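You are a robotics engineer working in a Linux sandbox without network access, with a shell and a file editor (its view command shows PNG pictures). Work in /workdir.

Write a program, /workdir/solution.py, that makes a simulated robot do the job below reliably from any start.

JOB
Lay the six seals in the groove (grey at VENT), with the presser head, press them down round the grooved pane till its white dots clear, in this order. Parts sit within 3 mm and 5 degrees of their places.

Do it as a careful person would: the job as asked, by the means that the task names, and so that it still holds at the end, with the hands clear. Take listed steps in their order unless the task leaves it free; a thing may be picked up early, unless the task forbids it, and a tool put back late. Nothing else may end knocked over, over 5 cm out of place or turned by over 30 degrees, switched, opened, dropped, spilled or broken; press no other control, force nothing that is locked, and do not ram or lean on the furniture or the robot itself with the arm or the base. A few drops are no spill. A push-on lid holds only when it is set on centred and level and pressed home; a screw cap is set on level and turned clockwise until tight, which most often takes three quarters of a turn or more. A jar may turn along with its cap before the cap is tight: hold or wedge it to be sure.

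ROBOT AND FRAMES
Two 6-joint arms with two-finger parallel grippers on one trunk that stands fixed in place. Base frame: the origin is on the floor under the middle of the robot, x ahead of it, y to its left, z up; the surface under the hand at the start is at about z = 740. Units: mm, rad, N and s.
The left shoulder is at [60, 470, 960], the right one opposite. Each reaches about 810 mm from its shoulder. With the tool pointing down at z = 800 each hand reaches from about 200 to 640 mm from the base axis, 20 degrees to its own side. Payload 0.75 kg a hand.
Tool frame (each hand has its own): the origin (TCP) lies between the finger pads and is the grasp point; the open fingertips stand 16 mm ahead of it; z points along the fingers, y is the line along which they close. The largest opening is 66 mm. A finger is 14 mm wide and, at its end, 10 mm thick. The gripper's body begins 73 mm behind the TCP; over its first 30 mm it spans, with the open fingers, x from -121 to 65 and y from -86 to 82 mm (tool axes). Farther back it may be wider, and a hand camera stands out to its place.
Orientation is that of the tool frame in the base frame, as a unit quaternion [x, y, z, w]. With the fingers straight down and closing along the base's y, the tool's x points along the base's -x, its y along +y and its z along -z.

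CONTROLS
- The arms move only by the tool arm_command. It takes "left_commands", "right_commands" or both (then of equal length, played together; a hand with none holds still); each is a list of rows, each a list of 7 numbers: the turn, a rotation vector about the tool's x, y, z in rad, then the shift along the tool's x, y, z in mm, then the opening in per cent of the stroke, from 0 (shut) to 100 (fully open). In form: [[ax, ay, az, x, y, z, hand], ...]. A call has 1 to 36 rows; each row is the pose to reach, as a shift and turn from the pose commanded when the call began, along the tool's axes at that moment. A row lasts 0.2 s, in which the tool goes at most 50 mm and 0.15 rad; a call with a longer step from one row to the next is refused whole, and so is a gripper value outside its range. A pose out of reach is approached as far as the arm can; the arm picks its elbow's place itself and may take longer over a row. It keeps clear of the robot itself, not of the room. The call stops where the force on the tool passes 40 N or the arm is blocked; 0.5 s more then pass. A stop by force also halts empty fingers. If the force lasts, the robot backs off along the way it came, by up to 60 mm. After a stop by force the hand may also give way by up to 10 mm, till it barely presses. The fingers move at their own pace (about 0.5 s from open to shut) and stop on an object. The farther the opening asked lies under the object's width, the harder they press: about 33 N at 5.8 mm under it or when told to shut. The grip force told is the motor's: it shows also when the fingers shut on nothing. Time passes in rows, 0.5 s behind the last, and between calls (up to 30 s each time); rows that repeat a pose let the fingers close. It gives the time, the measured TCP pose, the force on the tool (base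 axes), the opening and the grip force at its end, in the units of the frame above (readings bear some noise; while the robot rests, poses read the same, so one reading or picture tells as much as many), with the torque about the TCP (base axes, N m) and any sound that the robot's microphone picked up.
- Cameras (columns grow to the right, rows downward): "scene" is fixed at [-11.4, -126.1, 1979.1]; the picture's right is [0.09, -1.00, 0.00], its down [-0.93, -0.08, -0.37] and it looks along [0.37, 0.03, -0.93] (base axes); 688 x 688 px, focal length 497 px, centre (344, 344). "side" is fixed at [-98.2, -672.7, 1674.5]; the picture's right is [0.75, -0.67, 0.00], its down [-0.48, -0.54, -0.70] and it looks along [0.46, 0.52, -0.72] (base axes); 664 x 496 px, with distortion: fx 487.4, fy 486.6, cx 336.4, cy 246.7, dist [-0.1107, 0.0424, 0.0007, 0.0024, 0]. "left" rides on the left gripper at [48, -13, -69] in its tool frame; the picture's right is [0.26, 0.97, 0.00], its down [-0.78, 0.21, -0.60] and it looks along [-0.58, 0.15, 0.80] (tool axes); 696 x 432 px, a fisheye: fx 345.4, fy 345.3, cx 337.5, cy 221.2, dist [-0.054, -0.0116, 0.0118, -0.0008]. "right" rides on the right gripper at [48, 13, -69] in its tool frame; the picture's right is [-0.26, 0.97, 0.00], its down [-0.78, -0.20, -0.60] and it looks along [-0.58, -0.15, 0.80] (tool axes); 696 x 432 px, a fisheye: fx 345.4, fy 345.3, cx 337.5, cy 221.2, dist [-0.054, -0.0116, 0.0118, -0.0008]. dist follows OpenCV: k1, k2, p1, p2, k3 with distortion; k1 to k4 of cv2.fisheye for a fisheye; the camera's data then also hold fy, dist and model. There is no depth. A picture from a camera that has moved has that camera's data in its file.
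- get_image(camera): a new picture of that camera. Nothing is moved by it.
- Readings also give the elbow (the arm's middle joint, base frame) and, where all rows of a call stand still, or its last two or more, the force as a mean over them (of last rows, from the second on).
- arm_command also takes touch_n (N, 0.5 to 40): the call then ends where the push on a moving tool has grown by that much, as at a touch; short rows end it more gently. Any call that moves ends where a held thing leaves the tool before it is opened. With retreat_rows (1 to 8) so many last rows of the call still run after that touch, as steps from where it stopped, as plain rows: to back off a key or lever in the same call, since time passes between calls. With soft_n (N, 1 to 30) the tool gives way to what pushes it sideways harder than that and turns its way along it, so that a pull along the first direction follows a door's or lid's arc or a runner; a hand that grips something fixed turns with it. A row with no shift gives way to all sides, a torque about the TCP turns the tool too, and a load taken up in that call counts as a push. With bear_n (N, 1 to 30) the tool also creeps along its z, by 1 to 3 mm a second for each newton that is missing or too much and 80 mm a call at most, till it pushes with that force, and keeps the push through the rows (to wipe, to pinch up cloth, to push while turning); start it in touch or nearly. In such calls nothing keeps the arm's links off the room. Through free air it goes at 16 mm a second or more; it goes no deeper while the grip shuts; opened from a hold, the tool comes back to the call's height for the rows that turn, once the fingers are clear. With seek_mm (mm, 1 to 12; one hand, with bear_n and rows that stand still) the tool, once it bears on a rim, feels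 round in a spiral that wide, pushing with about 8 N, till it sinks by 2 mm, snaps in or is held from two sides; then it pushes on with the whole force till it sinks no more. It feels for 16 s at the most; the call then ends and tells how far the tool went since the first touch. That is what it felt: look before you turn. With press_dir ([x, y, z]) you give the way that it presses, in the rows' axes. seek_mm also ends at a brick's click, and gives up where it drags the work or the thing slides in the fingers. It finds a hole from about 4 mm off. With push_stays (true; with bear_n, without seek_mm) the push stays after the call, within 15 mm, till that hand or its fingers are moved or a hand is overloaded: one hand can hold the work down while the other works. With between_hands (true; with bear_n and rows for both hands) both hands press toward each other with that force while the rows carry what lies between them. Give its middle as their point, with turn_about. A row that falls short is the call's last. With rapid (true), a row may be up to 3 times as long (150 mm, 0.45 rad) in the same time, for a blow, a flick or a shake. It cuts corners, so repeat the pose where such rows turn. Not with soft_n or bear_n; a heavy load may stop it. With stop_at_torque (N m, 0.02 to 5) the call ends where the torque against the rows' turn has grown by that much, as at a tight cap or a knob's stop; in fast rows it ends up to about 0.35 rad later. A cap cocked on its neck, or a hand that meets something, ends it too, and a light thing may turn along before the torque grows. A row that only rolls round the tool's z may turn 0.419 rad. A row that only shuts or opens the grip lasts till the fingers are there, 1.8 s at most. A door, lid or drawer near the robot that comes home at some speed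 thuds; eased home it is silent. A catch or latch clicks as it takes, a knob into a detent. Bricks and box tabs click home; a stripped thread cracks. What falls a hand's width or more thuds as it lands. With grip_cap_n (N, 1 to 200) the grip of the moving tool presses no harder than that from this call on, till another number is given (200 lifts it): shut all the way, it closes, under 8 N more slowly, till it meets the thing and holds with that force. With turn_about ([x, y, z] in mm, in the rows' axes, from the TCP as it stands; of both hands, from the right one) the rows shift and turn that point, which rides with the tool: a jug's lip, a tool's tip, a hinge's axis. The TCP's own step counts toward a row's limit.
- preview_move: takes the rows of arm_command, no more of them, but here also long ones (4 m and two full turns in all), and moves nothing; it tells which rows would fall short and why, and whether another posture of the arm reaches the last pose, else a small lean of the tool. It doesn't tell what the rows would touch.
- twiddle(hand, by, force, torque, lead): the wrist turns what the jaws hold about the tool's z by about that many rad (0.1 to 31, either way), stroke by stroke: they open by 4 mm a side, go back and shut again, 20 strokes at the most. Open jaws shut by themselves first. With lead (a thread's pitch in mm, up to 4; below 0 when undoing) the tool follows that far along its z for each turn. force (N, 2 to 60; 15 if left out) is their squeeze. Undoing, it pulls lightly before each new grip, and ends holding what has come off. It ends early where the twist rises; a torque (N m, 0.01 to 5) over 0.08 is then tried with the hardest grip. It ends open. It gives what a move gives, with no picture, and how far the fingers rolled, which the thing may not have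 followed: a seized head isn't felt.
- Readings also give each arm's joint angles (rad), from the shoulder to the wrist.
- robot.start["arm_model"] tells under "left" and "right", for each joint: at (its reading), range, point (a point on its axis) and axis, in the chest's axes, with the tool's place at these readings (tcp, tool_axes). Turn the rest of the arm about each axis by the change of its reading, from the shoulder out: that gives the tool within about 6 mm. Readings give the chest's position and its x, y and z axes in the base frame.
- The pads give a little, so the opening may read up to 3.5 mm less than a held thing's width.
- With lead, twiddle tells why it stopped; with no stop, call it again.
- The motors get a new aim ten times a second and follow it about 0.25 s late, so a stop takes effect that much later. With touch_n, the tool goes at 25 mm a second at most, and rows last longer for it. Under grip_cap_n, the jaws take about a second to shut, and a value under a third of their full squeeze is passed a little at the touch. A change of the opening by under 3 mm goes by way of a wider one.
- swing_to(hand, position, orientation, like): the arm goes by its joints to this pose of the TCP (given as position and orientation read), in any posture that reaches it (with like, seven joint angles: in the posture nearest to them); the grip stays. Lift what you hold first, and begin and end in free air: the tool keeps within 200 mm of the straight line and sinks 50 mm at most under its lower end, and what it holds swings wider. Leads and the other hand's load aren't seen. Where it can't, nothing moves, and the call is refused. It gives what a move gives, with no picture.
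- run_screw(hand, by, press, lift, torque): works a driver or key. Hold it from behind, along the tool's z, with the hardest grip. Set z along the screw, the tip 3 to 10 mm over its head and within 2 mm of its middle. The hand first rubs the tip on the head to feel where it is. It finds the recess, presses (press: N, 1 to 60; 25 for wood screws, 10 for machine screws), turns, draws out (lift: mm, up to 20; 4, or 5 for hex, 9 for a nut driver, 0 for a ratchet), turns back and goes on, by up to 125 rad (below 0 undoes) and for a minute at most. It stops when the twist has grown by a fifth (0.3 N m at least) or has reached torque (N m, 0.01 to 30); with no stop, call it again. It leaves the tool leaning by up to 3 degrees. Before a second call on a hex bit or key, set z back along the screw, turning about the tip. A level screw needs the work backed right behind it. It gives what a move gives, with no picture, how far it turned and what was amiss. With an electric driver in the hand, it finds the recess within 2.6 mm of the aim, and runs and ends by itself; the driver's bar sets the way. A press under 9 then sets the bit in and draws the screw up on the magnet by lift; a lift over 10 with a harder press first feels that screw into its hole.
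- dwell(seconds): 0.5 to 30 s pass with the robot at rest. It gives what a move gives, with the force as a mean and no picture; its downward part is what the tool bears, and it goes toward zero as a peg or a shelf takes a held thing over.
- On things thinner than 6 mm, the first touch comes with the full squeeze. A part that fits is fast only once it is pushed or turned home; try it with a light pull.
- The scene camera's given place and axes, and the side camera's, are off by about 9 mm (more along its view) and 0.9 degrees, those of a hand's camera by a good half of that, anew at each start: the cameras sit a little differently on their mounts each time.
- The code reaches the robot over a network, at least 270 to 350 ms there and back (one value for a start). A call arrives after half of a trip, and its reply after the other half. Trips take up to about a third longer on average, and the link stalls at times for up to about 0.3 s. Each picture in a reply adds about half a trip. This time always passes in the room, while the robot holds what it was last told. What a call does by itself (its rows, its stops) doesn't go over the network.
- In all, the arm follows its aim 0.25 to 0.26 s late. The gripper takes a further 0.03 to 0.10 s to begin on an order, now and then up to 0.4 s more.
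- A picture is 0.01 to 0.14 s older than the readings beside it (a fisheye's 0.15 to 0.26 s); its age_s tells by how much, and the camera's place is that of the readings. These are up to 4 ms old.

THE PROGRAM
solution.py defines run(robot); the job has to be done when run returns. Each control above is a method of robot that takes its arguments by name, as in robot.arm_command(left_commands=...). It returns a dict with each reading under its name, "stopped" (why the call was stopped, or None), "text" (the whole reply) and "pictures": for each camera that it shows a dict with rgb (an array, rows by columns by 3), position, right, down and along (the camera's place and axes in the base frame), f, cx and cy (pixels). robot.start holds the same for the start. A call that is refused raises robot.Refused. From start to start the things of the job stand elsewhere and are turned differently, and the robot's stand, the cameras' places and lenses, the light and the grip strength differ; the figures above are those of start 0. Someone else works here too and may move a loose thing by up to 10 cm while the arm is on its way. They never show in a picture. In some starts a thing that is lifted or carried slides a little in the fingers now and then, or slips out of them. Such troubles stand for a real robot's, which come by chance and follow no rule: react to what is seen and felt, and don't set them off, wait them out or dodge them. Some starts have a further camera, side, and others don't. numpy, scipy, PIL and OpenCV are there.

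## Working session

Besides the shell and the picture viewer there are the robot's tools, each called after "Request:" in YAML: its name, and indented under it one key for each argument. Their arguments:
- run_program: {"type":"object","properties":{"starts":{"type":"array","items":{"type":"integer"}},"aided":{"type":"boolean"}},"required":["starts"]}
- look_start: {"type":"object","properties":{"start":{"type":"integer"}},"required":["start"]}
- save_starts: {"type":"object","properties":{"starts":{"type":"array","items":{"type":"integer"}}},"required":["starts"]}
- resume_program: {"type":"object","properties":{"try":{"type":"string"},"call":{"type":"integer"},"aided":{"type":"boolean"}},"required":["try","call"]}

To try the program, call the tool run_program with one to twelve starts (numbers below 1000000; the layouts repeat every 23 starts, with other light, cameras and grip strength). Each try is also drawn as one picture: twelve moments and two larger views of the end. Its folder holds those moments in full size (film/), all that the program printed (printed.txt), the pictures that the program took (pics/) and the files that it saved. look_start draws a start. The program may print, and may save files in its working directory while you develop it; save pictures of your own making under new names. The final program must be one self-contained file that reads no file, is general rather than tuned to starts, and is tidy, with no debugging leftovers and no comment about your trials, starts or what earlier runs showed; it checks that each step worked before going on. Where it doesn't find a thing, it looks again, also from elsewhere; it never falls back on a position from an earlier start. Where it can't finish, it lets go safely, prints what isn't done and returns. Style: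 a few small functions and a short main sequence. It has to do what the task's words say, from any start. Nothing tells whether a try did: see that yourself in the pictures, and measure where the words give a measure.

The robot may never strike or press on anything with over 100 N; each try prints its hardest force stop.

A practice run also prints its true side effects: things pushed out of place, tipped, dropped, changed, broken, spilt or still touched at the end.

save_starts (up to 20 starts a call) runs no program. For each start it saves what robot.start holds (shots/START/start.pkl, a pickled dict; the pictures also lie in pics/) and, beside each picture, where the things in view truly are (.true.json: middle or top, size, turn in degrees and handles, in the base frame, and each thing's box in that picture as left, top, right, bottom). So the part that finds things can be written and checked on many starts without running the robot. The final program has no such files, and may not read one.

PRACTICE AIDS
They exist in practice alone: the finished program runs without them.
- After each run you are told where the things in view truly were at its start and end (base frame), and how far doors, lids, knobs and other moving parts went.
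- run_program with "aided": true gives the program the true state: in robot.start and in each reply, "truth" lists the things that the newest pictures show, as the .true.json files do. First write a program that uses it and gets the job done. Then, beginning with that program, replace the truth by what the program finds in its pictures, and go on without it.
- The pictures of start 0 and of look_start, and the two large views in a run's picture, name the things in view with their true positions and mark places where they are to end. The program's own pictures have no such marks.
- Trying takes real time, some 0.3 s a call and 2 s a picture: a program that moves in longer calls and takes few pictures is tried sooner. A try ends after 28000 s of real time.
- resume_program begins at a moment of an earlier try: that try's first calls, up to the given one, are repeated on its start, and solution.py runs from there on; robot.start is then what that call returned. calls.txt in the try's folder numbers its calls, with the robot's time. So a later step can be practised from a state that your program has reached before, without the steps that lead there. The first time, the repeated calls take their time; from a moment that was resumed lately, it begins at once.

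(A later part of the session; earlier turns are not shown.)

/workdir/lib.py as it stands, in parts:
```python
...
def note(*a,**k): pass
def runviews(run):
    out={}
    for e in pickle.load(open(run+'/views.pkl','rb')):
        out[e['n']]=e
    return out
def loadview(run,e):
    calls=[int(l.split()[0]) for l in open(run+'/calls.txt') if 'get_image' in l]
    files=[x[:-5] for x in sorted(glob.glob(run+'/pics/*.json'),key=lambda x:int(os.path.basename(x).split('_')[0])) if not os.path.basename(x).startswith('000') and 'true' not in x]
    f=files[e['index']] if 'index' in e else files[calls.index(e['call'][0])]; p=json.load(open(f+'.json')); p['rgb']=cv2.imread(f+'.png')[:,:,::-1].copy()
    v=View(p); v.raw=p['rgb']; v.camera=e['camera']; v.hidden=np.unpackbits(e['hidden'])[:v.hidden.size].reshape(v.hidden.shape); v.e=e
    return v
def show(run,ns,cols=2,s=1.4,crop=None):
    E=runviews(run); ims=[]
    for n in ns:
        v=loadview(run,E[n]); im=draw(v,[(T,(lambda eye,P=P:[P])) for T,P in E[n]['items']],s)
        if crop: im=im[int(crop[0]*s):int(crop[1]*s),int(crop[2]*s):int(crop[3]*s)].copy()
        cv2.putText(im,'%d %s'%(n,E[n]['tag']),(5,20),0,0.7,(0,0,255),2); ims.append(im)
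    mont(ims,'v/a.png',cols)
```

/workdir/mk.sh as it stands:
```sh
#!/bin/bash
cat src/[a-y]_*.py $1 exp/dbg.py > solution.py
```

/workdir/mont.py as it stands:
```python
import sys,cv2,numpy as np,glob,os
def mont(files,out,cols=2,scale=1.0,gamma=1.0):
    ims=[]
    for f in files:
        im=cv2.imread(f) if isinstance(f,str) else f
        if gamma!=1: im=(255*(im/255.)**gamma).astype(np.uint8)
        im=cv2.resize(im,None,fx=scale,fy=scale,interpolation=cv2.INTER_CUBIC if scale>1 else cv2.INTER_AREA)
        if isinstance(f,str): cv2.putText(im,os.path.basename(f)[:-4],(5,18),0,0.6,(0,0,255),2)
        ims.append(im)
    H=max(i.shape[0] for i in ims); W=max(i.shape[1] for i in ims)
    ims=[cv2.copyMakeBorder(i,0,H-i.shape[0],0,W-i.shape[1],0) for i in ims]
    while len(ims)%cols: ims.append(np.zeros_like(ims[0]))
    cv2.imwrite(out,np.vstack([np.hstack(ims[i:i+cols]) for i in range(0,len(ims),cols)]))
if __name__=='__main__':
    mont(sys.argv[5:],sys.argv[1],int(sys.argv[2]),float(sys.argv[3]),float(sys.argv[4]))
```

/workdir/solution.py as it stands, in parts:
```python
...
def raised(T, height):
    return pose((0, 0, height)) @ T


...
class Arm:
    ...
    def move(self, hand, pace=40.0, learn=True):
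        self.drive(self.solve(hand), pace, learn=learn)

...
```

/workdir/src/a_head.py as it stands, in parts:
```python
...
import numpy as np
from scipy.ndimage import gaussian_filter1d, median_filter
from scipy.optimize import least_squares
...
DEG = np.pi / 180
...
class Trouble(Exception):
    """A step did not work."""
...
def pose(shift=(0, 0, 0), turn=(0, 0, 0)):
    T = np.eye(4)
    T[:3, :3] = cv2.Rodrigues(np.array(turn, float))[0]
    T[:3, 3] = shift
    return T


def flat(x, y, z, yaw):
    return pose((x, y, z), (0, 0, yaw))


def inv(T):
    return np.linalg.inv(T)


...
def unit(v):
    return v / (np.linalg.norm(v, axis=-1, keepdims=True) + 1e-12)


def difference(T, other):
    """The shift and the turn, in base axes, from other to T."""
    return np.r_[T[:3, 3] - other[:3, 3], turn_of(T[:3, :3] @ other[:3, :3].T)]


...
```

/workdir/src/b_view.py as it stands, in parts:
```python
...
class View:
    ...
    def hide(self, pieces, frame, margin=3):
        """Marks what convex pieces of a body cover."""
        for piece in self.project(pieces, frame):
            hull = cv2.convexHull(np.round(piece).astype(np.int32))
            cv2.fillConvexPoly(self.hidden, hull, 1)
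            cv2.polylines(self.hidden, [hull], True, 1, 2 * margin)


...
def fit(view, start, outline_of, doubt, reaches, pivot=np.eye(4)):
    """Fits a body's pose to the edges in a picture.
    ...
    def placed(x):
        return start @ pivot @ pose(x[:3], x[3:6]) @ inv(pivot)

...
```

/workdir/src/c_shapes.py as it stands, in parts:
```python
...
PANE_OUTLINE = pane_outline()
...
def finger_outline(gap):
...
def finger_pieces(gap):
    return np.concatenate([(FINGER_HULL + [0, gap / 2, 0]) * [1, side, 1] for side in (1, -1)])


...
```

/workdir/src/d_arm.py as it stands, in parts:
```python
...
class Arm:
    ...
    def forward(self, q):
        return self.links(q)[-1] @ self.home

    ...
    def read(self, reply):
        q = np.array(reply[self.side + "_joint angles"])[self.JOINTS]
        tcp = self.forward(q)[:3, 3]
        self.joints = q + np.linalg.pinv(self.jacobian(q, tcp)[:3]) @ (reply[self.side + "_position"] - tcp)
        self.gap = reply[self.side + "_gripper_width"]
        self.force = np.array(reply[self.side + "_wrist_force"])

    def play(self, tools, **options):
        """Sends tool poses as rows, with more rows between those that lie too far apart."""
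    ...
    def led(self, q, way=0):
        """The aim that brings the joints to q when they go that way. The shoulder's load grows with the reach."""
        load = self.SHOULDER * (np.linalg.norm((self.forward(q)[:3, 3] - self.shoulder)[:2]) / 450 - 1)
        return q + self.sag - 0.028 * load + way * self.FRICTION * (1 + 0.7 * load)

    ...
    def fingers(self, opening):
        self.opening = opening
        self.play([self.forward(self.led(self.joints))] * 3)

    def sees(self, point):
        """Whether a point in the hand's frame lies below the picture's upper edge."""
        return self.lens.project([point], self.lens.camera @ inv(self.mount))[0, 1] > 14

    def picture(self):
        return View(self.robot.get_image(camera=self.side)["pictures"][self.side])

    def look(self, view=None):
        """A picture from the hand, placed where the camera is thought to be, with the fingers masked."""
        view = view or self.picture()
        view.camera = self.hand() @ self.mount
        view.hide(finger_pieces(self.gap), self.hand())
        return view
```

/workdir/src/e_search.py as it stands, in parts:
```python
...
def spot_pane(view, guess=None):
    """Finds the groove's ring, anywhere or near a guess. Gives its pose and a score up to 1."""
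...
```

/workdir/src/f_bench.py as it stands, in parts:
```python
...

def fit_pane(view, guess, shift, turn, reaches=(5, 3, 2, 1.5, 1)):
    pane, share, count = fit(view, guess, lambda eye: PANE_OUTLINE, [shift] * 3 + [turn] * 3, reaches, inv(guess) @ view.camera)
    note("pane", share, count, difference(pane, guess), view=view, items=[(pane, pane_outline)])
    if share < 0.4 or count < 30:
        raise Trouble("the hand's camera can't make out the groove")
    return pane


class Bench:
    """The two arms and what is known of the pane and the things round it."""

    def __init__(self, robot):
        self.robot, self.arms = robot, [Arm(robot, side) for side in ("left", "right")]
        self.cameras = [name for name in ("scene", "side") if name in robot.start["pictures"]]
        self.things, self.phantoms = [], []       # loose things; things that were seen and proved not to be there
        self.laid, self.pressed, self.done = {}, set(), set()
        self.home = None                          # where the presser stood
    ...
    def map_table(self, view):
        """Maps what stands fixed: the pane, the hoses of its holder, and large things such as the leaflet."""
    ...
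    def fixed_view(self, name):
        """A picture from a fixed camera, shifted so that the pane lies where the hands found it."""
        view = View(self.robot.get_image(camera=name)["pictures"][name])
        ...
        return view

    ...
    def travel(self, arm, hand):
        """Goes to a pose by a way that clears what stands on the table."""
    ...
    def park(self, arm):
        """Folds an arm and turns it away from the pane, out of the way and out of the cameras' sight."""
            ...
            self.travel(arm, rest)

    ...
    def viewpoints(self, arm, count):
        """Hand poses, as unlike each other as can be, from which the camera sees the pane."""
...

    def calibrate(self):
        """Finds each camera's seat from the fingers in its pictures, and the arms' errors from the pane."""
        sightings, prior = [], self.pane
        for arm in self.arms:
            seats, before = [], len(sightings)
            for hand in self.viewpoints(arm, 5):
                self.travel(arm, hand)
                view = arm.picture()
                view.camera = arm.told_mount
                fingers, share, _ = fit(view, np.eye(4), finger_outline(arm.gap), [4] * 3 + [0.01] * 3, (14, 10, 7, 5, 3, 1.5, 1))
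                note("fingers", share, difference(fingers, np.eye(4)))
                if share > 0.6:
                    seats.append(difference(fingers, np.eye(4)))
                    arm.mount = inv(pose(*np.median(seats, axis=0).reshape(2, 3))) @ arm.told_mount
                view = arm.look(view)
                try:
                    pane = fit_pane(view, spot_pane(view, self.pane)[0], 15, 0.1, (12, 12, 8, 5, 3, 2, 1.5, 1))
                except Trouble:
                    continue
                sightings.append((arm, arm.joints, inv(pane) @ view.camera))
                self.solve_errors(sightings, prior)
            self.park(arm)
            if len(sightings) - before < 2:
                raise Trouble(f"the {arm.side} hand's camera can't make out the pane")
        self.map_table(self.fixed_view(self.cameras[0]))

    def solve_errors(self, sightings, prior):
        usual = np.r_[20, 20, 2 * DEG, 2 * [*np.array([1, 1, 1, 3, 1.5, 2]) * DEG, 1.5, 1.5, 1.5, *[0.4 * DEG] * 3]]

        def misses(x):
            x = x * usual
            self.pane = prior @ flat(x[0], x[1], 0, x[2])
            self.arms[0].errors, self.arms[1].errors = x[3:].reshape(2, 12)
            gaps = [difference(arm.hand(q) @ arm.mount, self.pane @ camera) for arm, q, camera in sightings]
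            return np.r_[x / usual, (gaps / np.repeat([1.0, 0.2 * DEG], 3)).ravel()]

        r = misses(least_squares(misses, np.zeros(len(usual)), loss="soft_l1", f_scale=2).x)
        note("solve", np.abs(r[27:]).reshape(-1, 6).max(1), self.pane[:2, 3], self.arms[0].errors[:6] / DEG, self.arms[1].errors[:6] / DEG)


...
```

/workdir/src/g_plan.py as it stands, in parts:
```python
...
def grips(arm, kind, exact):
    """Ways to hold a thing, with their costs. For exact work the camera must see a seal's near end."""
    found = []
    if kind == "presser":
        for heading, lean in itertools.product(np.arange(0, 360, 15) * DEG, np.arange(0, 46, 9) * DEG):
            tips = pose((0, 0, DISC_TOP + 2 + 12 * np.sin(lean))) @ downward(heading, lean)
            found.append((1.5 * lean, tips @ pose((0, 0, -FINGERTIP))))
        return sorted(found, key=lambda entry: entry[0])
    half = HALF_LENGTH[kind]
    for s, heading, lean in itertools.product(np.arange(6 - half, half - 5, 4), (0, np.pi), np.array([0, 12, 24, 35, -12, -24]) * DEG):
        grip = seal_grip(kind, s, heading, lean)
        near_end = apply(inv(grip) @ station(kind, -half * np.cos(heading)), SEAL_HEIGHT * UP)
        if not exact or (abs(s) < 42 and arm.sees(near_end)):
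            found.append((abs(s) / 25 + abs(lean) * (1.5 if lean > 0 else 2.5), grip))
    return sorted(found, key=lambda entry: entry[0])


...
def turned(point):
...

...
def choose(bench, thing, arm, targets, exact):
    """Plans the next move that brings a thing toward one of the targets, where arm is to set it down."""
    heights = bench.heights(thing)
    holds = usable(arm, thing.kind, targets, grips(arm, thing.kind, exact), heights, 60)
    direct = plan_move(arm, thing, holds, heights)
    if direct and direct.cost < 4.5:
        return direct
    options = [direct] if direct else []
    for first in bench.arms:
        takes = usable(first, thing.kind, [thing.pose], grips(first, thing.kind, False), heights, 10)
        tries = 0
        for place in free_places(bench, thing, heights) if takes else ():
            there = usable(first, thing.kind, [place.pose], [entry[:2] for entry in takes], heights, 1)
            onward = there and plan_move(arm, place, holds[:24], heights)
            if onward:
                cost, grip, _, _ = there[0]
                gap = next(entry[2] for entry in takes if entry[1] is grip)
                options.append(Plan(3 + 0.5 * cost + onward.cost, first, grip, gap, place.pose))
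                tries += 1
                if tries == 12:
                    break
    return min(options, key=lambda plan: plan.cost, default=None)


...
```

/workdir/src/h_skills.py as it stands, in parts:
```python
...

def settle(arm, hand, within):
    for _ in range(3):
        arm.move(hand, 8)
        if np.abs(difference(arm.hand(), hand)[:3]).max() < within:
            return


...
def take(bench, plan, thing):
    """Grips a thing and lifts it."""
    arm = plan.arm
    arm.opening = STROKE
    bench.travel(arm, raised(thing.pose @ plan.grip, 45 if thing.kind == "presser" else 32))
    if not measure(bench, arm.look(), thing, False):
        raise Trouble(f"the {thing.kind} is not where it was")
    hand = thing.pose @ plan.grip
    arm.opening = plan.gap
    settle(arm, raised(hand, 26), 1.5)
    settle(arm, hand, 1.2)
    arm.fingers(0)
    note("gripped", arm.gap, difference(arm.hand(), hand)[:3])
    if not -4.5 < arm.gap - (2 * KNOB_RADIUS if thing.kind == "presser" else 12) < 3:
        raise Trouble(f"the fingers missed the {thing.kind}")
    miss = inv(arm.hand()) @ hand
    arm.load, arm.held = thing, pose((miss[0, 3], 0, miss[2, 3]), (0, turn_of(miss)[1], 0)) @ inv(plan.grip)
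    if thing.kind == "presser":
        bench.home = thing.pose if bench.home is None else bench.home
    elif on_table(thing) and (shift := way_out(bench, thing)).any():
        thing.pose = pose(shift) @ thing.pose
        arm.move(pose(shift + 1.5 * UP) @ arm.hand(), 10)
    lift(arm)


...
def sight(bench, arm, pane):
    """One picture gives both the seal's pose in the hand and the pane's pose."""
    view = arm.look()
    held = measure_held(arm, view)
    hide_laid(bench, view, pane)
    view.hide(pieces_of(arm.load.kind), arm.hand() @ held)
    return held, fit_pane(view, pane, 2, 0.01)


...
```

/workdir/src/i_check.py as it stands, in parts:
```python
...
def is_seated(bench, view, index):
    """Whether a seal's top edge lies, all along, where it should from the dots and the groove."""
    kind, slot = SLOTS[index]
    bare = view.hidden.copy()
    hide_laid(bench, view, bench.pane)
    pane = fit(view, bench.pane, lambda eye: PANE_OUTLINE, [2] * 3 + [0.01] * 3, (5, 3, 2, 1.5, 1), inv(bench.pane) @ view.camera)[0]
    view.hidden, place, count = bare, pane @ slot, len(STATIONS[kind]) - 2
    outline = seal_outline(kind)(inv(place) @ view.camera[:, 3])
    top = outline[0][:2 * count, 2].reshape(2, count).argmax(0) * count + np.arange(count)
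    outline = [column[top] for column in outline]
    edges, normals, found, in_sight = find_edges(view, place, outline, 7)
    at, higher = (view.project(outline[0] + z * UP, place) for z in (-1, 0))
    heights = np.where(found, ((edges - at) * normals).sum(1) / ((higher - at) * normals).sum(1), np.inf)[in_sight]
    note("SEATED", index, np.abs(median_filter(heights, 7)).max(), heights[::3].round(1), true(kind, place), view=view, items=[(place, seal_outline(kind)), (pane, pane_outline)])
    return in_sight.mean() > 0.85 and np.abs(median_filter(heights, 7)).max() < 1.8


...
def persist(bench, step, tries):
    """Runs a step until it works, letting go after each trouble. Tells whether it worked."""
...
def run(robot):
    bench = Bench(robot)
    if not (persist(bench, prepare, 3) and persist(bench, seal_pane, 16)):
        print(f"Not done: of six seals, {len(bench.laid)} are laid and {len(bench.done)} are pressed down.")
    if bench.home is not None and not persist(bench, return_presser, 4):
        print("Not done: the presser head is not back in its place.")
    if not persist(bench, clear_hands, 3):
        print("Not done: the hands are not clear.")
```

```bash
cd /workdir && export OMP_NUM_THREADS=1 OPENBLAS_NUM_THREADS=1 && cat > t_cal.py <<'E'
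from lib import *
rng=np.random.default_rng(0)
R=(12,12,8,5,3,2,1.5,1)
def one(v,guess):
    return fit(v,guess,lambda e:PANE_OUTLINE,[15]*3+[0.1]*3,R,inv(guess)@v.camera)
def multi(v,prior):
    best=None;cam=v.camera;n=0
    for tilt in np.vstack([np.zeros(3),0.06*np.eye(3),-0.06*np.eye(3)]):
        v.camera=cam@pose(turn=tilt)
        r=one(v,spot_pane(v,prior)[0]); n+=1
        if best is None or r[1]>best[1]: best=r
        if r[1]>0.8: break
    v.camera=cam
    return best,n
for run in ['runs/018_start26','runs/018_start27','runs/018_start25']:
    E=runviews(run)
    for n in range(1,11):
        v=loadview(run,E[n]); pane=E[n]['items'][0][0]
        if run.endswith('26') and n>5:
            if n>6: continue
            pane=E[5]['items'][0][0]
            print('raw',multi(v,pane)[0][1:],multi(v,pane)[1]); continue
        cam=v.camera; out=[]
        for k in range(5):
            v.camera=pose(rng.normal(0,5,3))@cam@pose(turn=unit(rng.normal(0,1,3))*7*DEG)
            prior=pane@flat(*rng.normal(0,8,2),0,rng.normal(0,0.02))
            r,m=multi(v,prior); out.append((round(r[1],2),m))
        print(run,n,out)
E
time python3 t_cal.py
```

```text
runs/018_start26 1 [(np.float64(0.96), 1), (np.float64(0.96), 1), (np.float64(0.96), 1), (np.float64(0.96), 1), (np.float64(0.96), 1)]
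runs/018_start26 2 [(np.float64(0.91), 1), (np.float64(0.91), 1), (np.float64(0.91), 1), (np.float64(0.91), 2), (np.float64(0.91), 1)]
runs/018_start26 3 [(np.float64(1.0), 1), (np.float64(1.0), 1), (np.float64(1.0), 1), (np.float64(1.0), 1), (np.float64(1.0), 1)]
runs/018_start26 4 [(np.float64(1.0), 1), (np.float64(1.0), 1), (np.float64(1.0), 1), (np.float64(1.0), 1), (np.float64(1.0), 1)]
runs/018_start26 5 [(np.float64(0.97), 1), (np.float64(0.33), 7), (np.float64(0.96), 2), (np.float64(0.97), 1), (np.float64(0.97), 5)]
raw (np.float64(0.916267942583732), 383) 2
runs/018_start27 1 [(np.float64(0.4), 7), (np.float64(0.91), 3), (np.float64(0.92), 1), (np.float64(0.92), 1), (np.float64(0.92), 1)]
runs/018_start27 2 [(np.float64(0.97), 2), (np.float64(0.97), 1), (np.float64(0.97), 2), (np.float64(0.97), 5), (np.float64(0.97), 5)]
runs/018_start27 3 [(np.float64(1.0), 1), (np.float64(1.0), 2), (np.float64(1.0), 1), (np.float64(1.0), 2), (np.float64(0.46), 7)]
runs/018_start27 4 [(np.float64(1.0), 1), (np.float64(1.0), 1), (np.float64(1.0), 1), (np.float64(1.0), 1), (np.float64(1.0), 1)]
runs/018_start27 5 [(np.float64(0.97), 2), (np.float64(0.97), 5), (np.float64(0.97), 2), (np.float64(0.97), 1), (np.float64(0.97), 1)]
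runs/018_start27 6 [(np.float64(0.93), 1), (np.float64(0.93), 2), (np.float64(0.39), 7), (np.float64(0.93), 1), (np.float64(0.93), 1)]
runs/018_start27 7 [(np.float64(0.98), 1), (np.float64(0.98), 3), (np.float64(0.98), 5), (np.float64(0.98), 1), (np.float64(0.98), 1)]
runs/018_start27 8 [(np.float64(0.96), 1), (np.float64(0.96), 1), (np.float64(0.96), 1), (np.float64(0.96), 5), (np.float64(0.96), 1)]
runs/018_start27 9 [(np.float64(0.94), 2), (np.float64(0.94), 2), (np.float64(0.93), 1), (np.float64(0.94), 1), (np.float64(0.94), 1)]
runs/018_start27 10 [(np.float64(0.91), 7), (np.float64(0.74), 7), (np.float64(0.91), 2), (np.float64(0.4), 7), (np.float64(0.51), 7)]
runs/018_start25 1 [(np.float64(0.95), 1), (np.float64(0.95), 1), (np.float64(0.95), 2), (np.float64(0.95), 1), (np.float64(0.95), 1)]
runs/018_start25 2 [(np.float64(0.89), 1), (np.float64(0.89), 4), (np.float64(0.89), 1), (np.float64(0.89), 1), (np.float64(0.88), 1)]
runs/018_start25 3 [(np.float64(0.99), 1), (np.float64(0.99), 1), (np.float64(0.98), 1), (np.float64(0.99), 2), (np.float64(0.99), 1)]
runs/018_start25 4 [(np.float64(0.99), 2), (np.float64(0.99), 2), (np.float64(0.99), 5), (np.float64(0.99), 2), (np.float64(0.99), 1)]
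runs/018_start25 5 [(np.float64(1.0), 1), (np.float64(1.0), 1), (np.float64(1.0), 1), (np.float64(1.0), 1), (np.float64(1.0), 1)]
runs/018_start25 6 [(np.float64(0.4), 7), (np.float64(0.34), 7), (np.float64(0.93), 2), (np.float64(0.93), 1), (np.float64(0.92), 3)]
runs/018_start25 7 [(np.float64(0.96), 2), (np.float64(0.96), 1), (np.float64(0.96), 3), (np.float64(0.49), 7), (np.float64(0.96), 1)]
runs/018_start25 8 [(np.float64(0.96), 1), (np.float64(0.96), 1), (np.float64(0.96), 1), (np.float64(0.96), 2), (np.float64(0.38), 7)]
runs/018_start25 9 [(np.float64(0.92), 2), (np.float64(0.92), 1), (np.float64(0.92), 2), (np.float64(0.36), 7), (np.float64(0.46), 7)]
runs/018_start25 10 [(np.float64(0.94), 5), (np.float64(0.94), 7), (np.float64(0.94), 1), (np.float64(0.94), 5), (np.float64(0.93), 7)]
real	1m32.495s
user	1m29.150s
sys	0m3.791s
```

```bash
cd /workdir && grep -h "SEATED 4" runs/018_start24/out.txt | cut -c1-190 | head -24; grep -h "SEATED" runs/017*/out.txt runs/016*/out.txt | cut -c1-190 | head; export OMP_NUM_THREADS=1; python3 -c "
from lib import *
E=runviews('runs/018_start24'); ns=[n for n in E if E[n]['tag']=='SEATED']; print(ns[:10]); show('runs/018_start24',ns[4:8],2,1.3)"
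```

```text
#181 t401 [v48] SEATED 4 2.12 [0.8 0.7 2.1 9.4 0.7 0.9 0.7 0.8 5.8 0.7 0.8 0.6] TRUE [539.0, 260.0, 774.0] yaw -90.0 tilt 0 z [766.0, 781.0]
#183 t404 [v49] SEATED 4 3.74 [0.6 0.7 0.8 0.7 3.7 5.5 0.9 0.9 0.7 0.6 4.3 1. ] TRUE [539.0, 260.0, 774.0] yaw -90.0 tilt 0 z [766.0, 781.0]
#185 t409 [v50] SEATED 4 5.70 [5.7 0.6 0.7 0.8 0.7 0.6 6.9 1.3 0.7 0.7 0.7 0.7] TRUE [539.0, 260.0, 774.0] yaw -90.0 tilt 0 z [766.0, 781.0]
#226 t497 [v60] SEATED 4 2.35 [0.6 0.7 2.4 9.3 0.8 0.6 0.7 0.5 5.7 0.7 0.5 0.6] TRUE [539.0, 260.0, 774.0] yaw -90.0 tilt 0 z [766.0, 781.0]
#228 t501 [v61] SEATED 4 4.25 [0.8 0.6 0.5 0.8 4.2 6.3 0.5 0.4 0.4 0.5 4.3 1.1] TRUE [539.0, 260.0, 774.0] yaw -90.0 tilt 0 z [766.0, 781.0]
#230 t505 [v62] SEATED 4 6.53 [6.5 0.6 0.5 0.5 0.6 0.6 7.2 1.3 0.5 0.6 0.5 0.6] TRUE [539.0, 260.0, 774.0] yaw -90.0 tilt 0 z [766.0, 781.0]
#277 t601 [v72] SEATED 4 2.23 [0.3 0.4 2.2 9.3 0.3 0.2 0.2 0.3 5.8 0.2 0.3 0.2] TRUE [538.0, 260.0, 774.0] yaw -90.0 tilt 0 z [766.0, 781.0]
#279 t604 [v73] SEATED 4 3.35 [ 0.3  0.4  0.2  0.1  3.3  9.4  0.4  0.2  0.2  0.1 -0.4  0.9] TRUE [538.0, 260.0, 774.0] yaw -90.0 tilt 0 z [766.0, 781.0]
#281 t609 [v74] SEATED 4 6.73 [6.7 0.1 0.2 0.1 0.2 0.2 7.2 1.4 0.  0.2 0.3 0.2] TRUE [538.0, 260.0, 774.0] yaw -90.0 tilt 0 z [766.0, 781.0]
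#326 t705 [v84] SEATED 4 2.47 [0.8 0.8 2.5 9.5 0.8 0.8 0.7 0.8 5.6 0.7 0.7 0.7] TRUE [539.0, 259.0, 774.0] yaw -90.0 tilt 0 z [766.0, 781.0]
#328 t708 [v85] SEATED 4 3.48 [0.8 0.8 0.6 0.6 3.5 9.4 0.8 0.6 0.6 0.6 4.1 1. ] TRUE [539.0, 259.0, 774.0] yaw -90.0 tilt 0 z [766.0, 781.0]
#330 t712 [v86] SEATED 4 6.31 [6.3 0.8 0.7 0.7 0.7 0.8 6.9 1.5 0.8 0.8 0.6 0.7] TRUE [539.0, 259.0, 774.0] yaw -90.0 tilt 0 z [766.0, 781.0]
#375 t808 [v96] SEATED 4 3.59 [0.7 0.7 2.3 9.5 0.7 0.9 0.6 0.8 5.9 0.8 0.5 0.7] TRUE [539.0, 260.0, 774.0] yaw -90.0 tilt 0 z [766.0, 781.0]
#377 t811 [v97] SEATED 4 2.10 [0.8 0.8 0.6 0.6 4.  0.2 0.7 0.7 0.6 0.5 4.2 1. ] TRUE [539.0, 260.0, 774.0] yaw -90.0 tilt 0 z [766.0, 781.0]
#379 t816 [v98] SEATED 4 5.85 [5.9 0.9 0.8 0.8 0.8 0.7 6.5 1.2 0.8 0.7 0.9 0.9] TRUE [539.0, 260.0, 774.0] yaw -90.0 tilt 0 z [766.0, 781.0]
#421 t902 [v108] SEATED 4 2.19 [-0.  -0.1  2.2  9.4 -0.1  0.1 -0.1  0.1  5.5  0.1 -0.  -0.2] TRUE [538.0, 260.0, 774.0] yaw -90.0 tilt 0 z [766.0, 781.0]
#423 t906 [v109] SEATED 4 3.80 [ 0.  -0.2 -0.1  0.1  3.8  9.7 -0.1 -0.2 -0.2 -0.1 -0.6  1.2] TRUE [538.0, 260.0, 774.0] yaw -90.0 tilt 0 z [766.0, 781.0]
#425 t910 [v110] SEATED 4 3.23 [ 6.9 -0.1 -0.  -0.1 -0.  -0.2  7.2  1.2 -0.1 -0.  -0.   0. ] TRUE [538.0, 260.0, 774.0] yaw -90.0 tilt 0 z [766.0, 781.0]
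#469 t1002 [v120] SEATED 4 1.67 [0.5 0.3 1.7 8.9 0.3 0.3 0.3 0.3 5.6 0.1 0.2 0.3] TRUE [538.0, 261.0, 774.0] yaw -90.0 tilt 0 z [766.0, 781.0]
#507 t1094 [v132] SEATED 4 1.95 [0.4 0.2 1.9 8.8 0.2 0.2 0.1 0.3 5.8 0.  0.  0.2] TRUE [538.0, 261.0, 774.0] yaw -90.0 tilt 0 z [766.0, 781.0]
#509 t1097 [v133] SEATED 4 3.80 [ 0.2  0.3  0.1  0.1  3.8  9.5  0.1  0.1 -0.  -0.  -0.6  0.7] TRUE [538.0, 261.0, 774.0] yaw -90.0 tilt 0 z [766.0, 781.0]
#511 t1102 [v134] SEATED 4 6.27 [6.3 0.2 0.2 0.2 0.2 0.1 7.3 1.5 0.2 0.2 0.2 0.2] TRUE [538.0, 261.0, 774.0] yaw -90.0 tilt 0 z [766.0, 781.0]
#555 t1193 [v144] SEATED 4 1.88 [0.2 0.2 1.9 9.1 0.3 0.3 0.2 0.2 5.8 0.1 0.2 0.2] TRUE [538.0, 260.0, 774.0] yaw -90.0 tilt 0 z [766.0, 781.0]
#557 t1196 [v145] SEATED 4 4.04 [ 0.1  0.2  0.3  0.2  4.  10.   0.2  0.2  0.1 -0.   4.3  1. ] TRUE [538.0, 260.0, 774.0] yaw -90.0 tilt 0 z [766.0, 781.0]
#3 t444  SEATED 0 [np.float64(3.7956809117411177), np.float64(1.3333598874475556)]
#5 t447  SEATED 0 [np.float64(1.4266607644154532), np.float64(0.8088557255441028)]
#7 t449  SEATED 0 [np.float64(2.276592363438488), np.float64(1.2769265643435528)]
#10 t457  SEATED 1 [np.float64(0.8177738842123017), np.float64(1.8436925228018446)]
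#12 t460  SEATED 1 [np.float64(3.0831821488783855), np.float64(2.2204173022046527)]
#15 t470  SEATED 1 [np.float64(1.3862650056359862), np.float64(0.30220244041104943)]
#17 t475  SEATED 2 [np.float64(1.7135560317288039), np.float64(1.68342479316626)]
#20 t485  SEATED 2 [np.float64(1.3788787422080757), np.float64(2.57282174915446)]
#22 t490  SEATED 2 [np.float64(0.46477079623212186), np.float64(0.9699521275232796)]
#24 t495  SEATED 3 [np.float64(4.887317791691863), np.float64(7.695040393875741)]
[17, 24, 31, 38, 48, 49, 50, 60, 61, 62]
```

View /workdir/v/a.png

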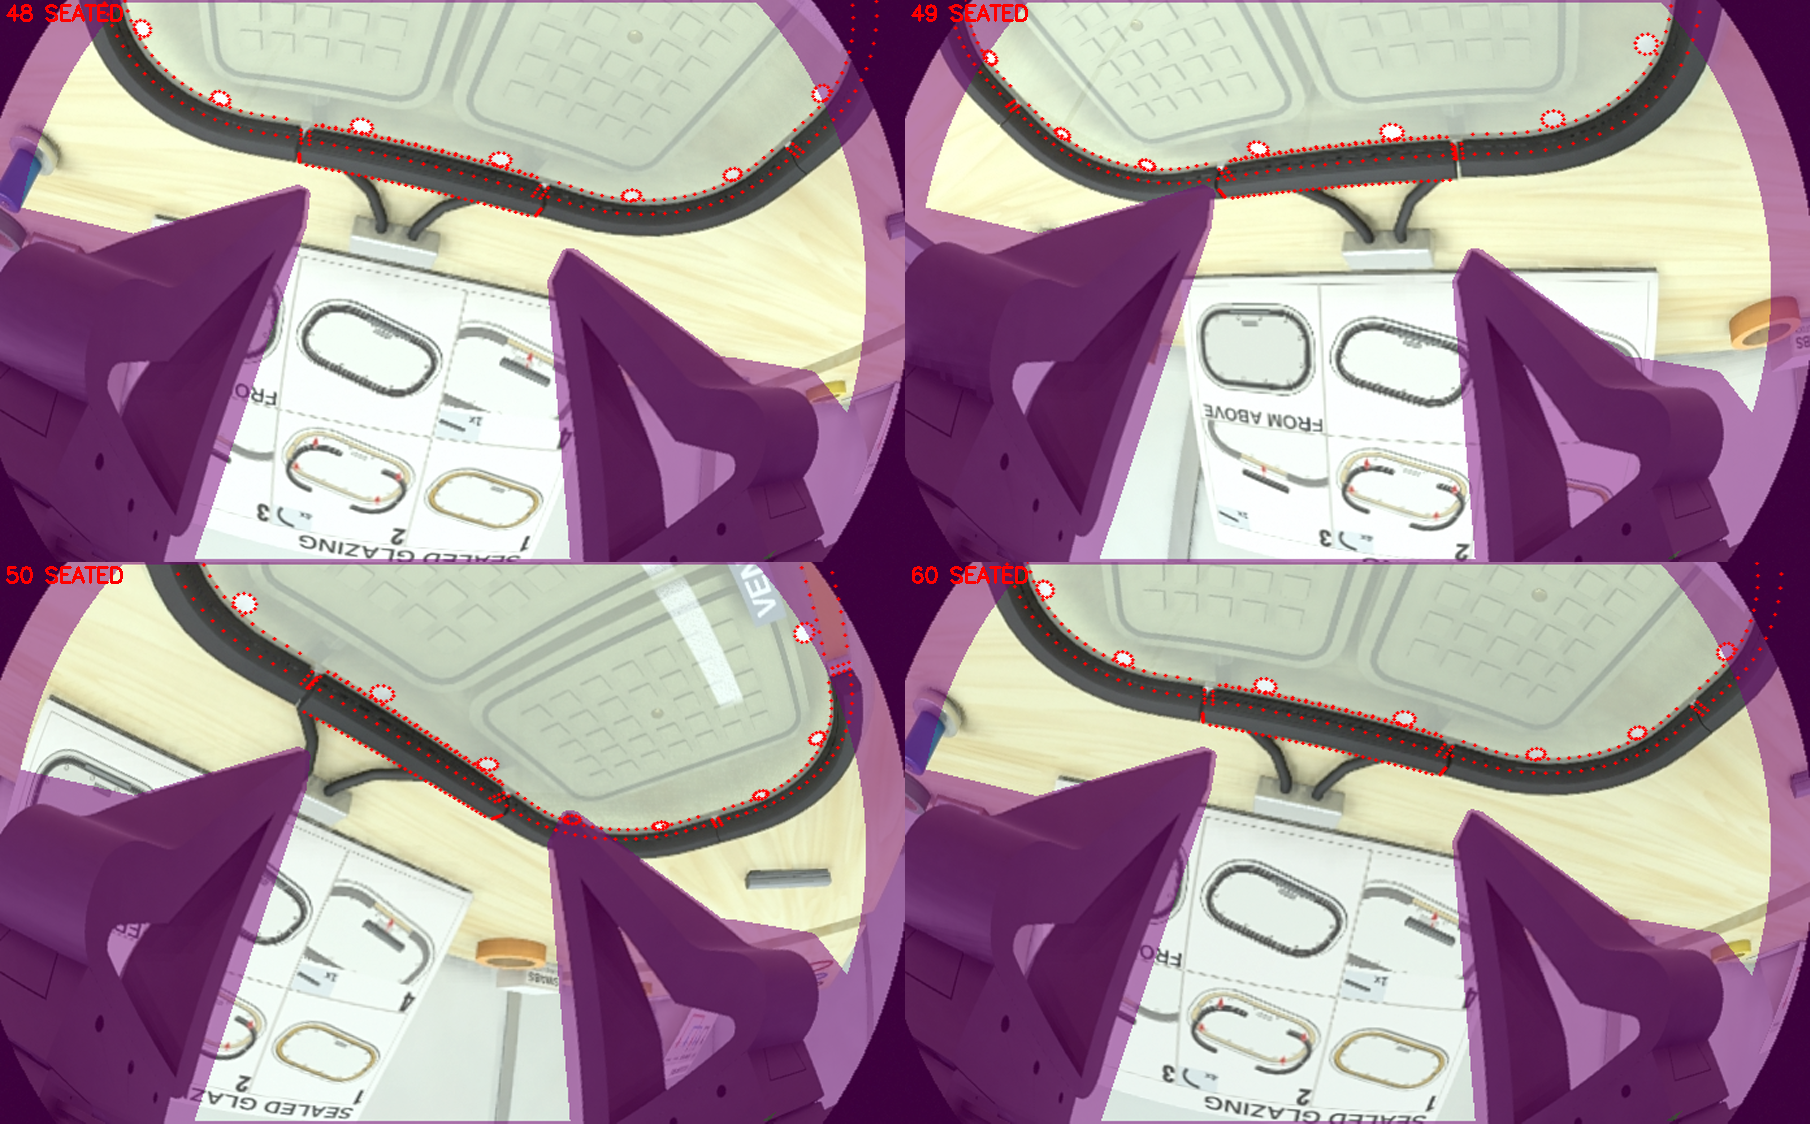

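```bash
cd /workdir && cp -r src src_bak2 && python3 - <<'E'
import re
def sub(f,a,b):
    s=open(f).read(); assert s.count(a)==1,(f,a,s.count(a)); open(f,'w').write(s.replace(a,b))
f='src/f_bench.py'
s=open(f).read()
a=s.index('def fit_pane'); b=s.index('class Bench')
s=s[:a]+'''def fit_pane(view, guess, shift=2, turn=0.01, reaches=(5, 3, 2, 1.5, 1)):
    """Fits the pane, allowing for a camera that is shifted and turned. Also gives the share that matches."""
    pane, share, count = fit(view, guess, lambda eye: PANE_OUTLINE, [shift] * 3 + [turn] * 3, reaches, inv(guess) @ view.camera)
    note("pane", share, count, difference(pane, guess), view=view, items=[(pane, pane_outline)])
    return (pane if share > 0.4 else guess), share


def camera_by_pane(view, guess):
    """The camera's pose in the pane's frame, from a picture whose own pose may be far off; or None."""
    told = view.camera
    for tilt in [np.zeros(3), *0.06 * np.eye(3), *-0.06 * np.eye(3)]:
        view.camera = told @ pose(turn=tilt)
        pane, share = fit_pane(view, spot_pane(view, guess)[0], 15, 0.1, (12, 12, 8, 5, 3, 2, 1.5, 1))
        if share > 0.75:
            return inv(pane) @ view.camera
    return None


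'''+s[b:]
a=s.index('    def calibrate'); b=s.index('    def solve_errors')
s=s[:a]+'''    def calibrate(self):
        """Finds each camera's seat from the fingers in its pictures, and the arms' errors from the pane."""
        sightings, prior = [], self.pane
        for arm in self.arms:
            shots = {}
            for hand in self.viewpoints(arm, 5):
                self.travel(arm, hand)
                shots[arm.picture()] = arm.joints
            self.park(arm)
            arm.find_mount(shots)
            for view in 2 * list(shots):
                if view in shots and (camera := camera_by_pane(arm.placed(view, shots[view]), self.pane)) is not None:
                    sightings.append((arm, shots.pop(view), camera))
                    self.solve_errors(sightings, prior)
            if sum(sighting[0] is arm for sighting in sightings) < 2:
                raise Trouble(f"the {arm.side} hand's camera can't make out the pane")
        self.map_table(self.fixed_view(self.cameras[0]))

'''+s[b:]
open(f,'w').write(s)

f='src/d_arm.py'
s=open(f).read()
a=s.index('    def look(self')
s=s[:a]+'''    def placed(self, view, q):
        """Puts a picture where the camera was at these readings, and masks the fingers in it."""
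        view.camera = self.hand(q) @ self.mount
        view.hide(finger_pieces(self.gap), self.hand(q))
        return view

    def look(self):
        return self.placed(self.picture(), self.joints)

    def find_mount(self, views):
        """Finds how the camera sits on the hand, from the fingers in its pictures."""
        seats = []
        for view in views:
            view.camera = self.told_mount
            fingers, share, _ = fit(view, np.eye(4), finger_outline(self.gap), [4] * 3 + [0.01] * 3, (14, 10, 7, 5, 3, 1.5, 1))
            note("fingers", share, difference(fingers, np.eye(4)))
            if share > 0.6:
                seats.append(difference(fingers, np.eye(4)))
        if not seats:
            raise Trouble(f"the {self.side} hand's camera can't make out the fingers")
        self.mount = inv(pose(*np.median(seats, axis=0).reshape(2, 3))) @ self.told_mount
'''
s=s.replace('''        self.opening = opening
        self.play([self.forward(self.led(self.joints))] * 3)
''','''        self.opening = opening
        self.play([self.aim] * 3)

    def relax(self):
        """Takes the aim back to where the arm rests, so that it presses no more."""
        self.aim_rows = None
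''') if False else s
open(f,'w').write(s)

f='src/h_skills.py'
sub(f,'return held, fit_pane(view, pane, 2, 0.01)','return held, fit_pane(view, pane)[0]')
f='src/i_check.py'
sub(f,'pane = fit(view, bench.pane, lambda eye: PANE_OUTLINE, [2] * 3 + [0.01] * 3, (5, 3, 2, 1.5, 1), inv(bench.pane) @ view.camera)[0]','pane = fit_pane(view, bench.pane)[0]')
sub(f,'''.sum(1), np.inf)[in_sight]
    note("SEATED", index, np.abs(median_filter(heights, 7)).max(),''','''.sum(1), 9)
    # Dark things behind a seal can only make it look taller, so the low values count.
    highest = max(abs(np.percentile(part, 25)) for part in np.array_split(np.where(in_sight, heights, 9), 3))
    note("SEATED", index, highest,''')
sub(f,'return in_sight.mean() > 0.85 and np.abs(median_filter(heights, 7)).max() < 1.8','return highest < 1.6')
sub('src/a_head.py','gaussian_filter1d, median_filter','gaussian_filter1d')
E
grep -n "fingers(" src/*.py; grep -hE "gripped" -B3 runs/018_start24/out.txt | grep -E "drive|gripped" | cut -c1-215 | head -50
```

```text
src/d_arm.py:162:    def fingers(self, opening):
src/h_skills.py:95:    arm.fingers(0)
src/h_skills.py:111:    arm.fingers(min(arm.gap + 13, STROKE))
#38 t106     drive l [538. 456. 788.] bow 0.00 err [ 0.1 -0.9  0.3] [-0.   0.2 -0.1] way [-1  6 -4 -1  8  0] dq [ 2  2 -4  1  6  0] lag [-3  8 -3 -4  1  1] F [-14   0   2] w 36.10
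#39 t108     drive l [538. 457. 763.] bow 0.00 err [ 0.3 -0.3  1.3] [-0. -0. -0.] way [ -2  50   8   0 -62   0] dq [ 1 -2 -1  0  3  0] lag [-3 11  6 -4 -6  1] F [2 0 3] w 36.10
#40 t109     drive l [538. 457. 762.] bow 0.00 err [ 0.1 -0.3  0.7] [-0.  0. -0.] way [-1  2  1  0 -3  0] dq [ 1 -1 -1  0  2  0] lag [-1 11  7 -4 -7  1] F [-1  0  4] w 36.10
#41 t111  gripped 11.80 [-0.06 -0.22  0.73]
#63 t152     drive l [355. 428. 788.] bow 0.00 err [-2.  -0.4 -0. ] [ 0.   0.4 -0.1] way [-4 16 -3  3 -6 -5] dq [ 2 -1  2  1  7 -1] lag [-5 15 -5  2 -5 -3] F [-6  0  4] w 25.70
#64 t153     drive l [357. 428. 788.] bow 0.00 err [0.  0.1 0.3] [0.  0.2 0.3] way [-2  1 -2 -1 -7  1] dq [ 0  1 -3  0  6  4] lag [-4 -2 -1  0 -7 -1] F [-5  0 -1] w 25.70
#65 t155     drive l [356. 428. 761.] bow 0.00 err [-0.6 -0.1 -0.7] [-0.1  0.2 -0.1] way [  0  83   7   2 -94  -7] dq [ 0  2  0  3  0 -4] lag [-1 12  8 -1 -5 -1] F [ 4 -1  4] w 25.70
#66 t156  gripped 11.40 [-1.25 -0.19 -0.99]
#86 t199     drive l [404. -53. 759.] bow 0.00 err [-0.1  0.9 -2.4] [0.4 0.2 0.1] way [  2  44   0 -12 -45  16] dq [ 0  7 -8  1  9 -2] lag [  5  -6   8   9 -20   3] F [-9 15  4] w 35.90
#87 t200     drive l [405. -56. 766.] bow 0.00 err [ 1.7 -2.3  4.7] [-0.7 -0.4  0.1] way [ 0 -7  8 -1 -9  2] dq [-1 -6 -3 -2 -5  5] lag [  3 -49  12  12 -11  -3] F [  8 -16  -6] w 35.90
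#88 t202     drive l [404. -54. 762.] bow 0.00 err [ 0.1 -0.8  0.8] [-0.1 -0.1 -0.4] way [ 1  6  3  2  5 -5] dq [ 0 -1  0  1 -3 -7] lag [ 3  1 11 14 -5  0] F [0 1 3] w 35.90
#89 t203  gripped 11.70 [ 1.11 -0.74  0.14]
#113 t257     drive l [536.  29. 760.] bow 0.00 err [-0.3  1.3 -1.4] [0.4 0.4 0.1] way [  2  41   8 -14 -51  14] dq [-1  5 -8  1 12 -2] lag [  5  -4  21   5 -25   6] F [-4  3  4] w 35.70
#114 t258     drive l [539.  27. 765.] bow 0.00 err [ 2.5 -1.   4.1] [-0.4 -0.6  0.2] way [  1  -5   8  -1 -12   2] dq [-1 -3 -4 -6 -3  7] lag [  3 -52  22  11 -18  -3] F [ 18 -19  -5] w 35.70
#115 t260     drive l [537.  29. 761.] bow 0.00 err [ 0.2  0.6 -0. ] [-0.1 -0.1 -0.1] way [ 1  3  4  6  3 -7] dq [-1 -4  8  0 -7 -2] lag [ 4  4 11 13 -6 -4] F [ 4 -3  4] w 35.70
#116 t261  gripped 11.90 [ 0.15 -0.19 -0.83]
#143 t320     drive r [ 351. -127.  787.] bow 0.00 err [1.1 2.  1.4] [ 0.2 -0.1  0. ] way [ -2  14   8   0 -15   4] dq [ 1  1 -7  1  3  0] lag [-2 16  7 -4 -1  6] F [1 2 4] w 36.00
#144 t321     drive r [ 350. -128.  786.] bow 0.00 err [0.6 1.  0.7] [ 0.1 -0.   0. ] way [-1 -1  7 -1 -3  0] dq [ 0  1 -5  0  2  0] lag [ 1 -5  8 -5 -2  3] F [ 3  4 -1] w 36.00
#145 t323     drive r [ 349. -128.  760.] bow 0.00 err [-0.3  0.5  0.2] [-0.1  0.2  0.2] way [  0  55   8   1 -62  -1] dq [ 0  2 -5  2  7 -4] lag [ 0 14 11 -2 -8  3] F [1 1 5] w 36.00
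#146 t324  gripped 11.10 [-0.21  0.55 -0.08]
#161 t363     drive l [293.   2. 789.] bow 0.00 err [-0.4  0.4  0.5] [ 0.1 -0.2  0. ] way [ -1  11   8   4 -18  -4] dq [ 2 -3  3 -4 -1  4] lag [ -1   3   5  19  -5 -10] F [ 1 -3  4] w 36.00
#162 t365     drive l [294.   2. 763.] bow 0.00 err [0.6 0.6 0.9] [ 0.1 -0.1  0.2] way [ -2  50   1   4 -52  -4] dq [-1 -2  0 -2  3  3] lag [  1   4   7  18  -8 -11] F [ 1 -3  4] w 36.00
#163 t367  gripped 10.80 [0.39 0.79 0.53]
#196 t442     drive l [542. 256. 816.] bow 0.00 err [-0.1 -0.5  0.3] [-0.2 -0.1 -0.1] way [ -1  17  10  -1 -20  -4] dq [ 0 -2  2  2 -3 -3] lag [  0   7  11   2 -10   1] F [-2  0  3] w 36.10
#197 t444     drive l [543. 257. 791.] bow 0.00 err [0.2 0.1 1. ] [-0.  -0.1  0.1] way [  0  44  11  -2 -53   3] dq [ 0 -2  1  0  0  2] lag [  3   8  12   1 -12   5] F [ 3 -1  3] w 36.10
#198 t446  gripped 11.10 [-0.33 -0.4   0.28]
#210 t468     drive l [292.   6. 787.] bow 0.00 err [ 0.2  2.2 -1.6] [-0.   0.1 -0.1] way [  4   8  14  -7 -24   8] dq [-3 -3 12  1 -9 -5] lag [ 8  6  3 11 -5  1] F [ 1 -3  4] w 35.90
#211 t469     drive l [292.   5. 787.] bow 0.00 err [ 0.2  1.  -1.2] [0.2 0.1 0. ] way [  3   3 -12  -1   9   5] dq [-1  2  1  0  0 -1] lag [ 7  2 -5 12 -2 -1] F [-4 12  2] w 35.90
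#212 t471     drive l [292.   5. 761.] bow 0.00 err [-0.4  1.2 -1.1] [ 0.5  0.2 -0. ] way [  1  46   3   0 -53   1] dq [ 0  4 -4 -2  9  0] lag [  6   0  10  16 -17  -5] F [-2  2  3] w 35.90
#213 t473  gripped 10.70 [ 0.02  0.6  -1.18]
#242 t540     drive l [543. 256. 817.] bow 0.00 err [ 0.1 -0.3  0.8] [-0.   0.   0.2] way [-1  0  5 -1 -5  4] dq [ 0  0 -2  1  3  3] lag [  1 -19  14  -2 -11   0] F [11 -5  0] w 35.80
#243 t543     drive l [543. 256. 791.] bow 0.00 err [ 0.  -0.   1.5] [-0.  -0.2  0.1] way [  0  42  16  -1 -59  -3] dq [ 0 -4  3 -1 -1  3] lag [ 1  8 10  3 -8 -8] F [ 3 -1  5] w 35.80
#244 t544     drive l [542. 257. 789.] bow 0.00 err [-0.4  0.3 -0.5] [ 0.1  0.  -0.3] way [ 0  4 -3  1  1 -3] dq [ 0  0  3 -1 -2 -4] lag [ 1  6 -2  6  0 -2] F [-13   6   2] w 35.80
#245 t545  gripped 10.80 [-0.38  0.18 -0.36]
#257 t567     drive l [292.   5. 788.] bow 0.00 err [ 0.7  1.4 -0.3] [-0.2 -0.3 -0.2] way [  0   8  13  -2 -23  -7] dq [ -2  -6  12  -3 -11  -4] lag [ 2  8  4 17 -6 -9] F [ 2 -3  4] w 36.20
#258 t570     drive l [292.   4. 761.] bow 0.00 err [ 0.2  0.1 -1.2] [0.  0.1 0.3] way [  2  53  -7   3 -41   4] dq [-1  3 -1  2 -1  3] lag [ 5  2 -2 18 -8 -7] F [-5 12  4] w 36.20
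#259 t570     drive l [292.   4. 763.] bow 0.00 err [0.7 0.2 0.2] [-0.  -0.1  0. ] way [ 1 -3  1 -2  1 -3] dq [-1 -1  1 -1 -1  0] lag [  5 -41   7  15  -4 -13] F [  8 -15  -5] w 36.20
#260 t572  gripped 10.90 [ 0.33 -0.71  0.99]
#292 t642     drive l [543. 257. 819.] bow 0.00 err [ 1.1 -0.4  2.6] [ 0.1 -0.2  0.1] way [ -1  11  18   3 -29  -3] dq [ 1 -2 -5 -3  4  3] lag [  0   5  17   5 -14  -6] F [ 4 -2  4] w 35.80
#293 t643     drive l [544. 257. 817.] bow 0.00 err [ 1.2 -0.1  1.3] [ 0.1 -0.2  0.1] way [-1  2  5  3 -4 -3] dq [ 0 -1 -4 -3  1  3] lag [  0   5  18   6 -12  -7] F [ 3 -2  4] w 35.80
#294 t645     drive l [542. 257. 791.] bow 0.00 err [0.1 0.3 1. ] [ 0.1 -0.2  0.1] way [  0  43  17   4 -57  -5] dq [ 1 -4  4 -4 -3  5] lag [  2   8  12   8  -9 -10] F [ 2 -1  3] w 35.80
#295 t646  gripped 11.20 [-0.19  0.31  0.66]
#307 t668     drive l [292.   6. 787.] bow 0.00 err [ 0.4  1.6 -1.8] [ 0.2 -0.1  0.1] way [  3   6  14  -4 -18   5] dq [-1  1  5 -3 -3  2] lag [ 6  0 12 16 -8 -4] F [ 2 -3  5] w 35.80
#308 t669     drive l [291.   6. 789.] bow 0.00 err [-0.5  0.8  0.3] [ 0.  -0.  -0.2] way [ 1 -1 -5  3  3 -2] dq [ 0 -3  5  0 -2 -3] lag [  5 -41  -2  20  -1  -7] F [ 4 -6 -6] w 35.80
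#309 t671     drive l [291.   5. 761.] bow 0.00 err [-0.5  0.7 -1. ] [ 0.2  0.1 -0. ] way [  0  51  -1   0 -51   3] dq [0 2 0 0 2 0] lag [  2   0   7  17 -12  -1] F [-2  3  3] w 35.80
#310 t673  gripped 10.70 [-0.09  0.68 -1.06]
#341 t746     drive l [543. 256. 817.] bow 0.00 err [0.2 0.1 0.9] [ 0.1 -0.2 -0.2] way [ 4 20 -1 -6 -9  2] dq [ 0 -2  1 -3 -1 -2] lag [ 5  7 -3 -2 -7  7] F [-13   6   2] w 35.80
#342 t748     drive l [543. 256. 792.] bow 0.00 err [ 0.7 -0.   1.5] [ 0.1 -0.3  0.2] way [  0  44  13   3 -56   2] dq [ 1 -3  1 -4 -2  7] lag [ 2  9  8  6 -6 -1] F [1 0 3] w 35.80
#343 t750     drive l [543. 255. 791.] bow 0.00 err [ 0.4 -0.3  0.8] [ 0.2 -0.2 -0.3] way [-1  3 -1  4  2 -7] dq [ 2 -1 -1 -4  0 -2] lag [-1  8 -2  7  0 -3] F [-14   5   2] w 35.80
#344 t751  gripped 10.70 [-0.12  0.18  0.57]
```

```bash
cd /workdir && python3 - <<'E'
def sub(f,a,b):
    s=open(f).read(); assert s.count(a)==1,(f,a,s.count(a)); open(f,'w').write(s.replace(a,b))
f='src/h_skills.py'
sub(f,'''def settle(arm, hand, within):
    for _ in range(3):
        arm.move(hand, 8)
        if np.abs(difference(arm.hand(), hand)[:3]).max() < within:
            return
''','''def settle(arm, hand):
    """Comes down to a pose. A little too low is let pass, since friction makes a short way up overshoot."""
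    for _ in range(4):
        arm.move(hand, 8)
        miss = difference(arm.hand(), hand)
        if np.abs(miss[:2]).max() < 2.2 and miss[2] < 1.2:
            return
''')
sub(f,'''    settle(arm, raised(hand, 26), 1.5)
    settle(arm, hand, 1.2)
''','''    settle(arm, raised(hand, 26))
    settle(arm, hand)
''')
f='src/g_plan.py'
sub(f,'abs(s) / 25 + abs(lean)','(s / 22) ** 2 + abs(lean)')
sub(f,'direct.cost < 4.5','direct.cost < 3.2')
sub('src/i_check.py','persist(bench, seal_pane, 16)','persist(bench, seal_pane, 5)')
E
./mk.sh exp/none.py && python3 -c "import ast;ast.parse(open('/workdir/solution.py').read())"
```

```text
(no output)
```

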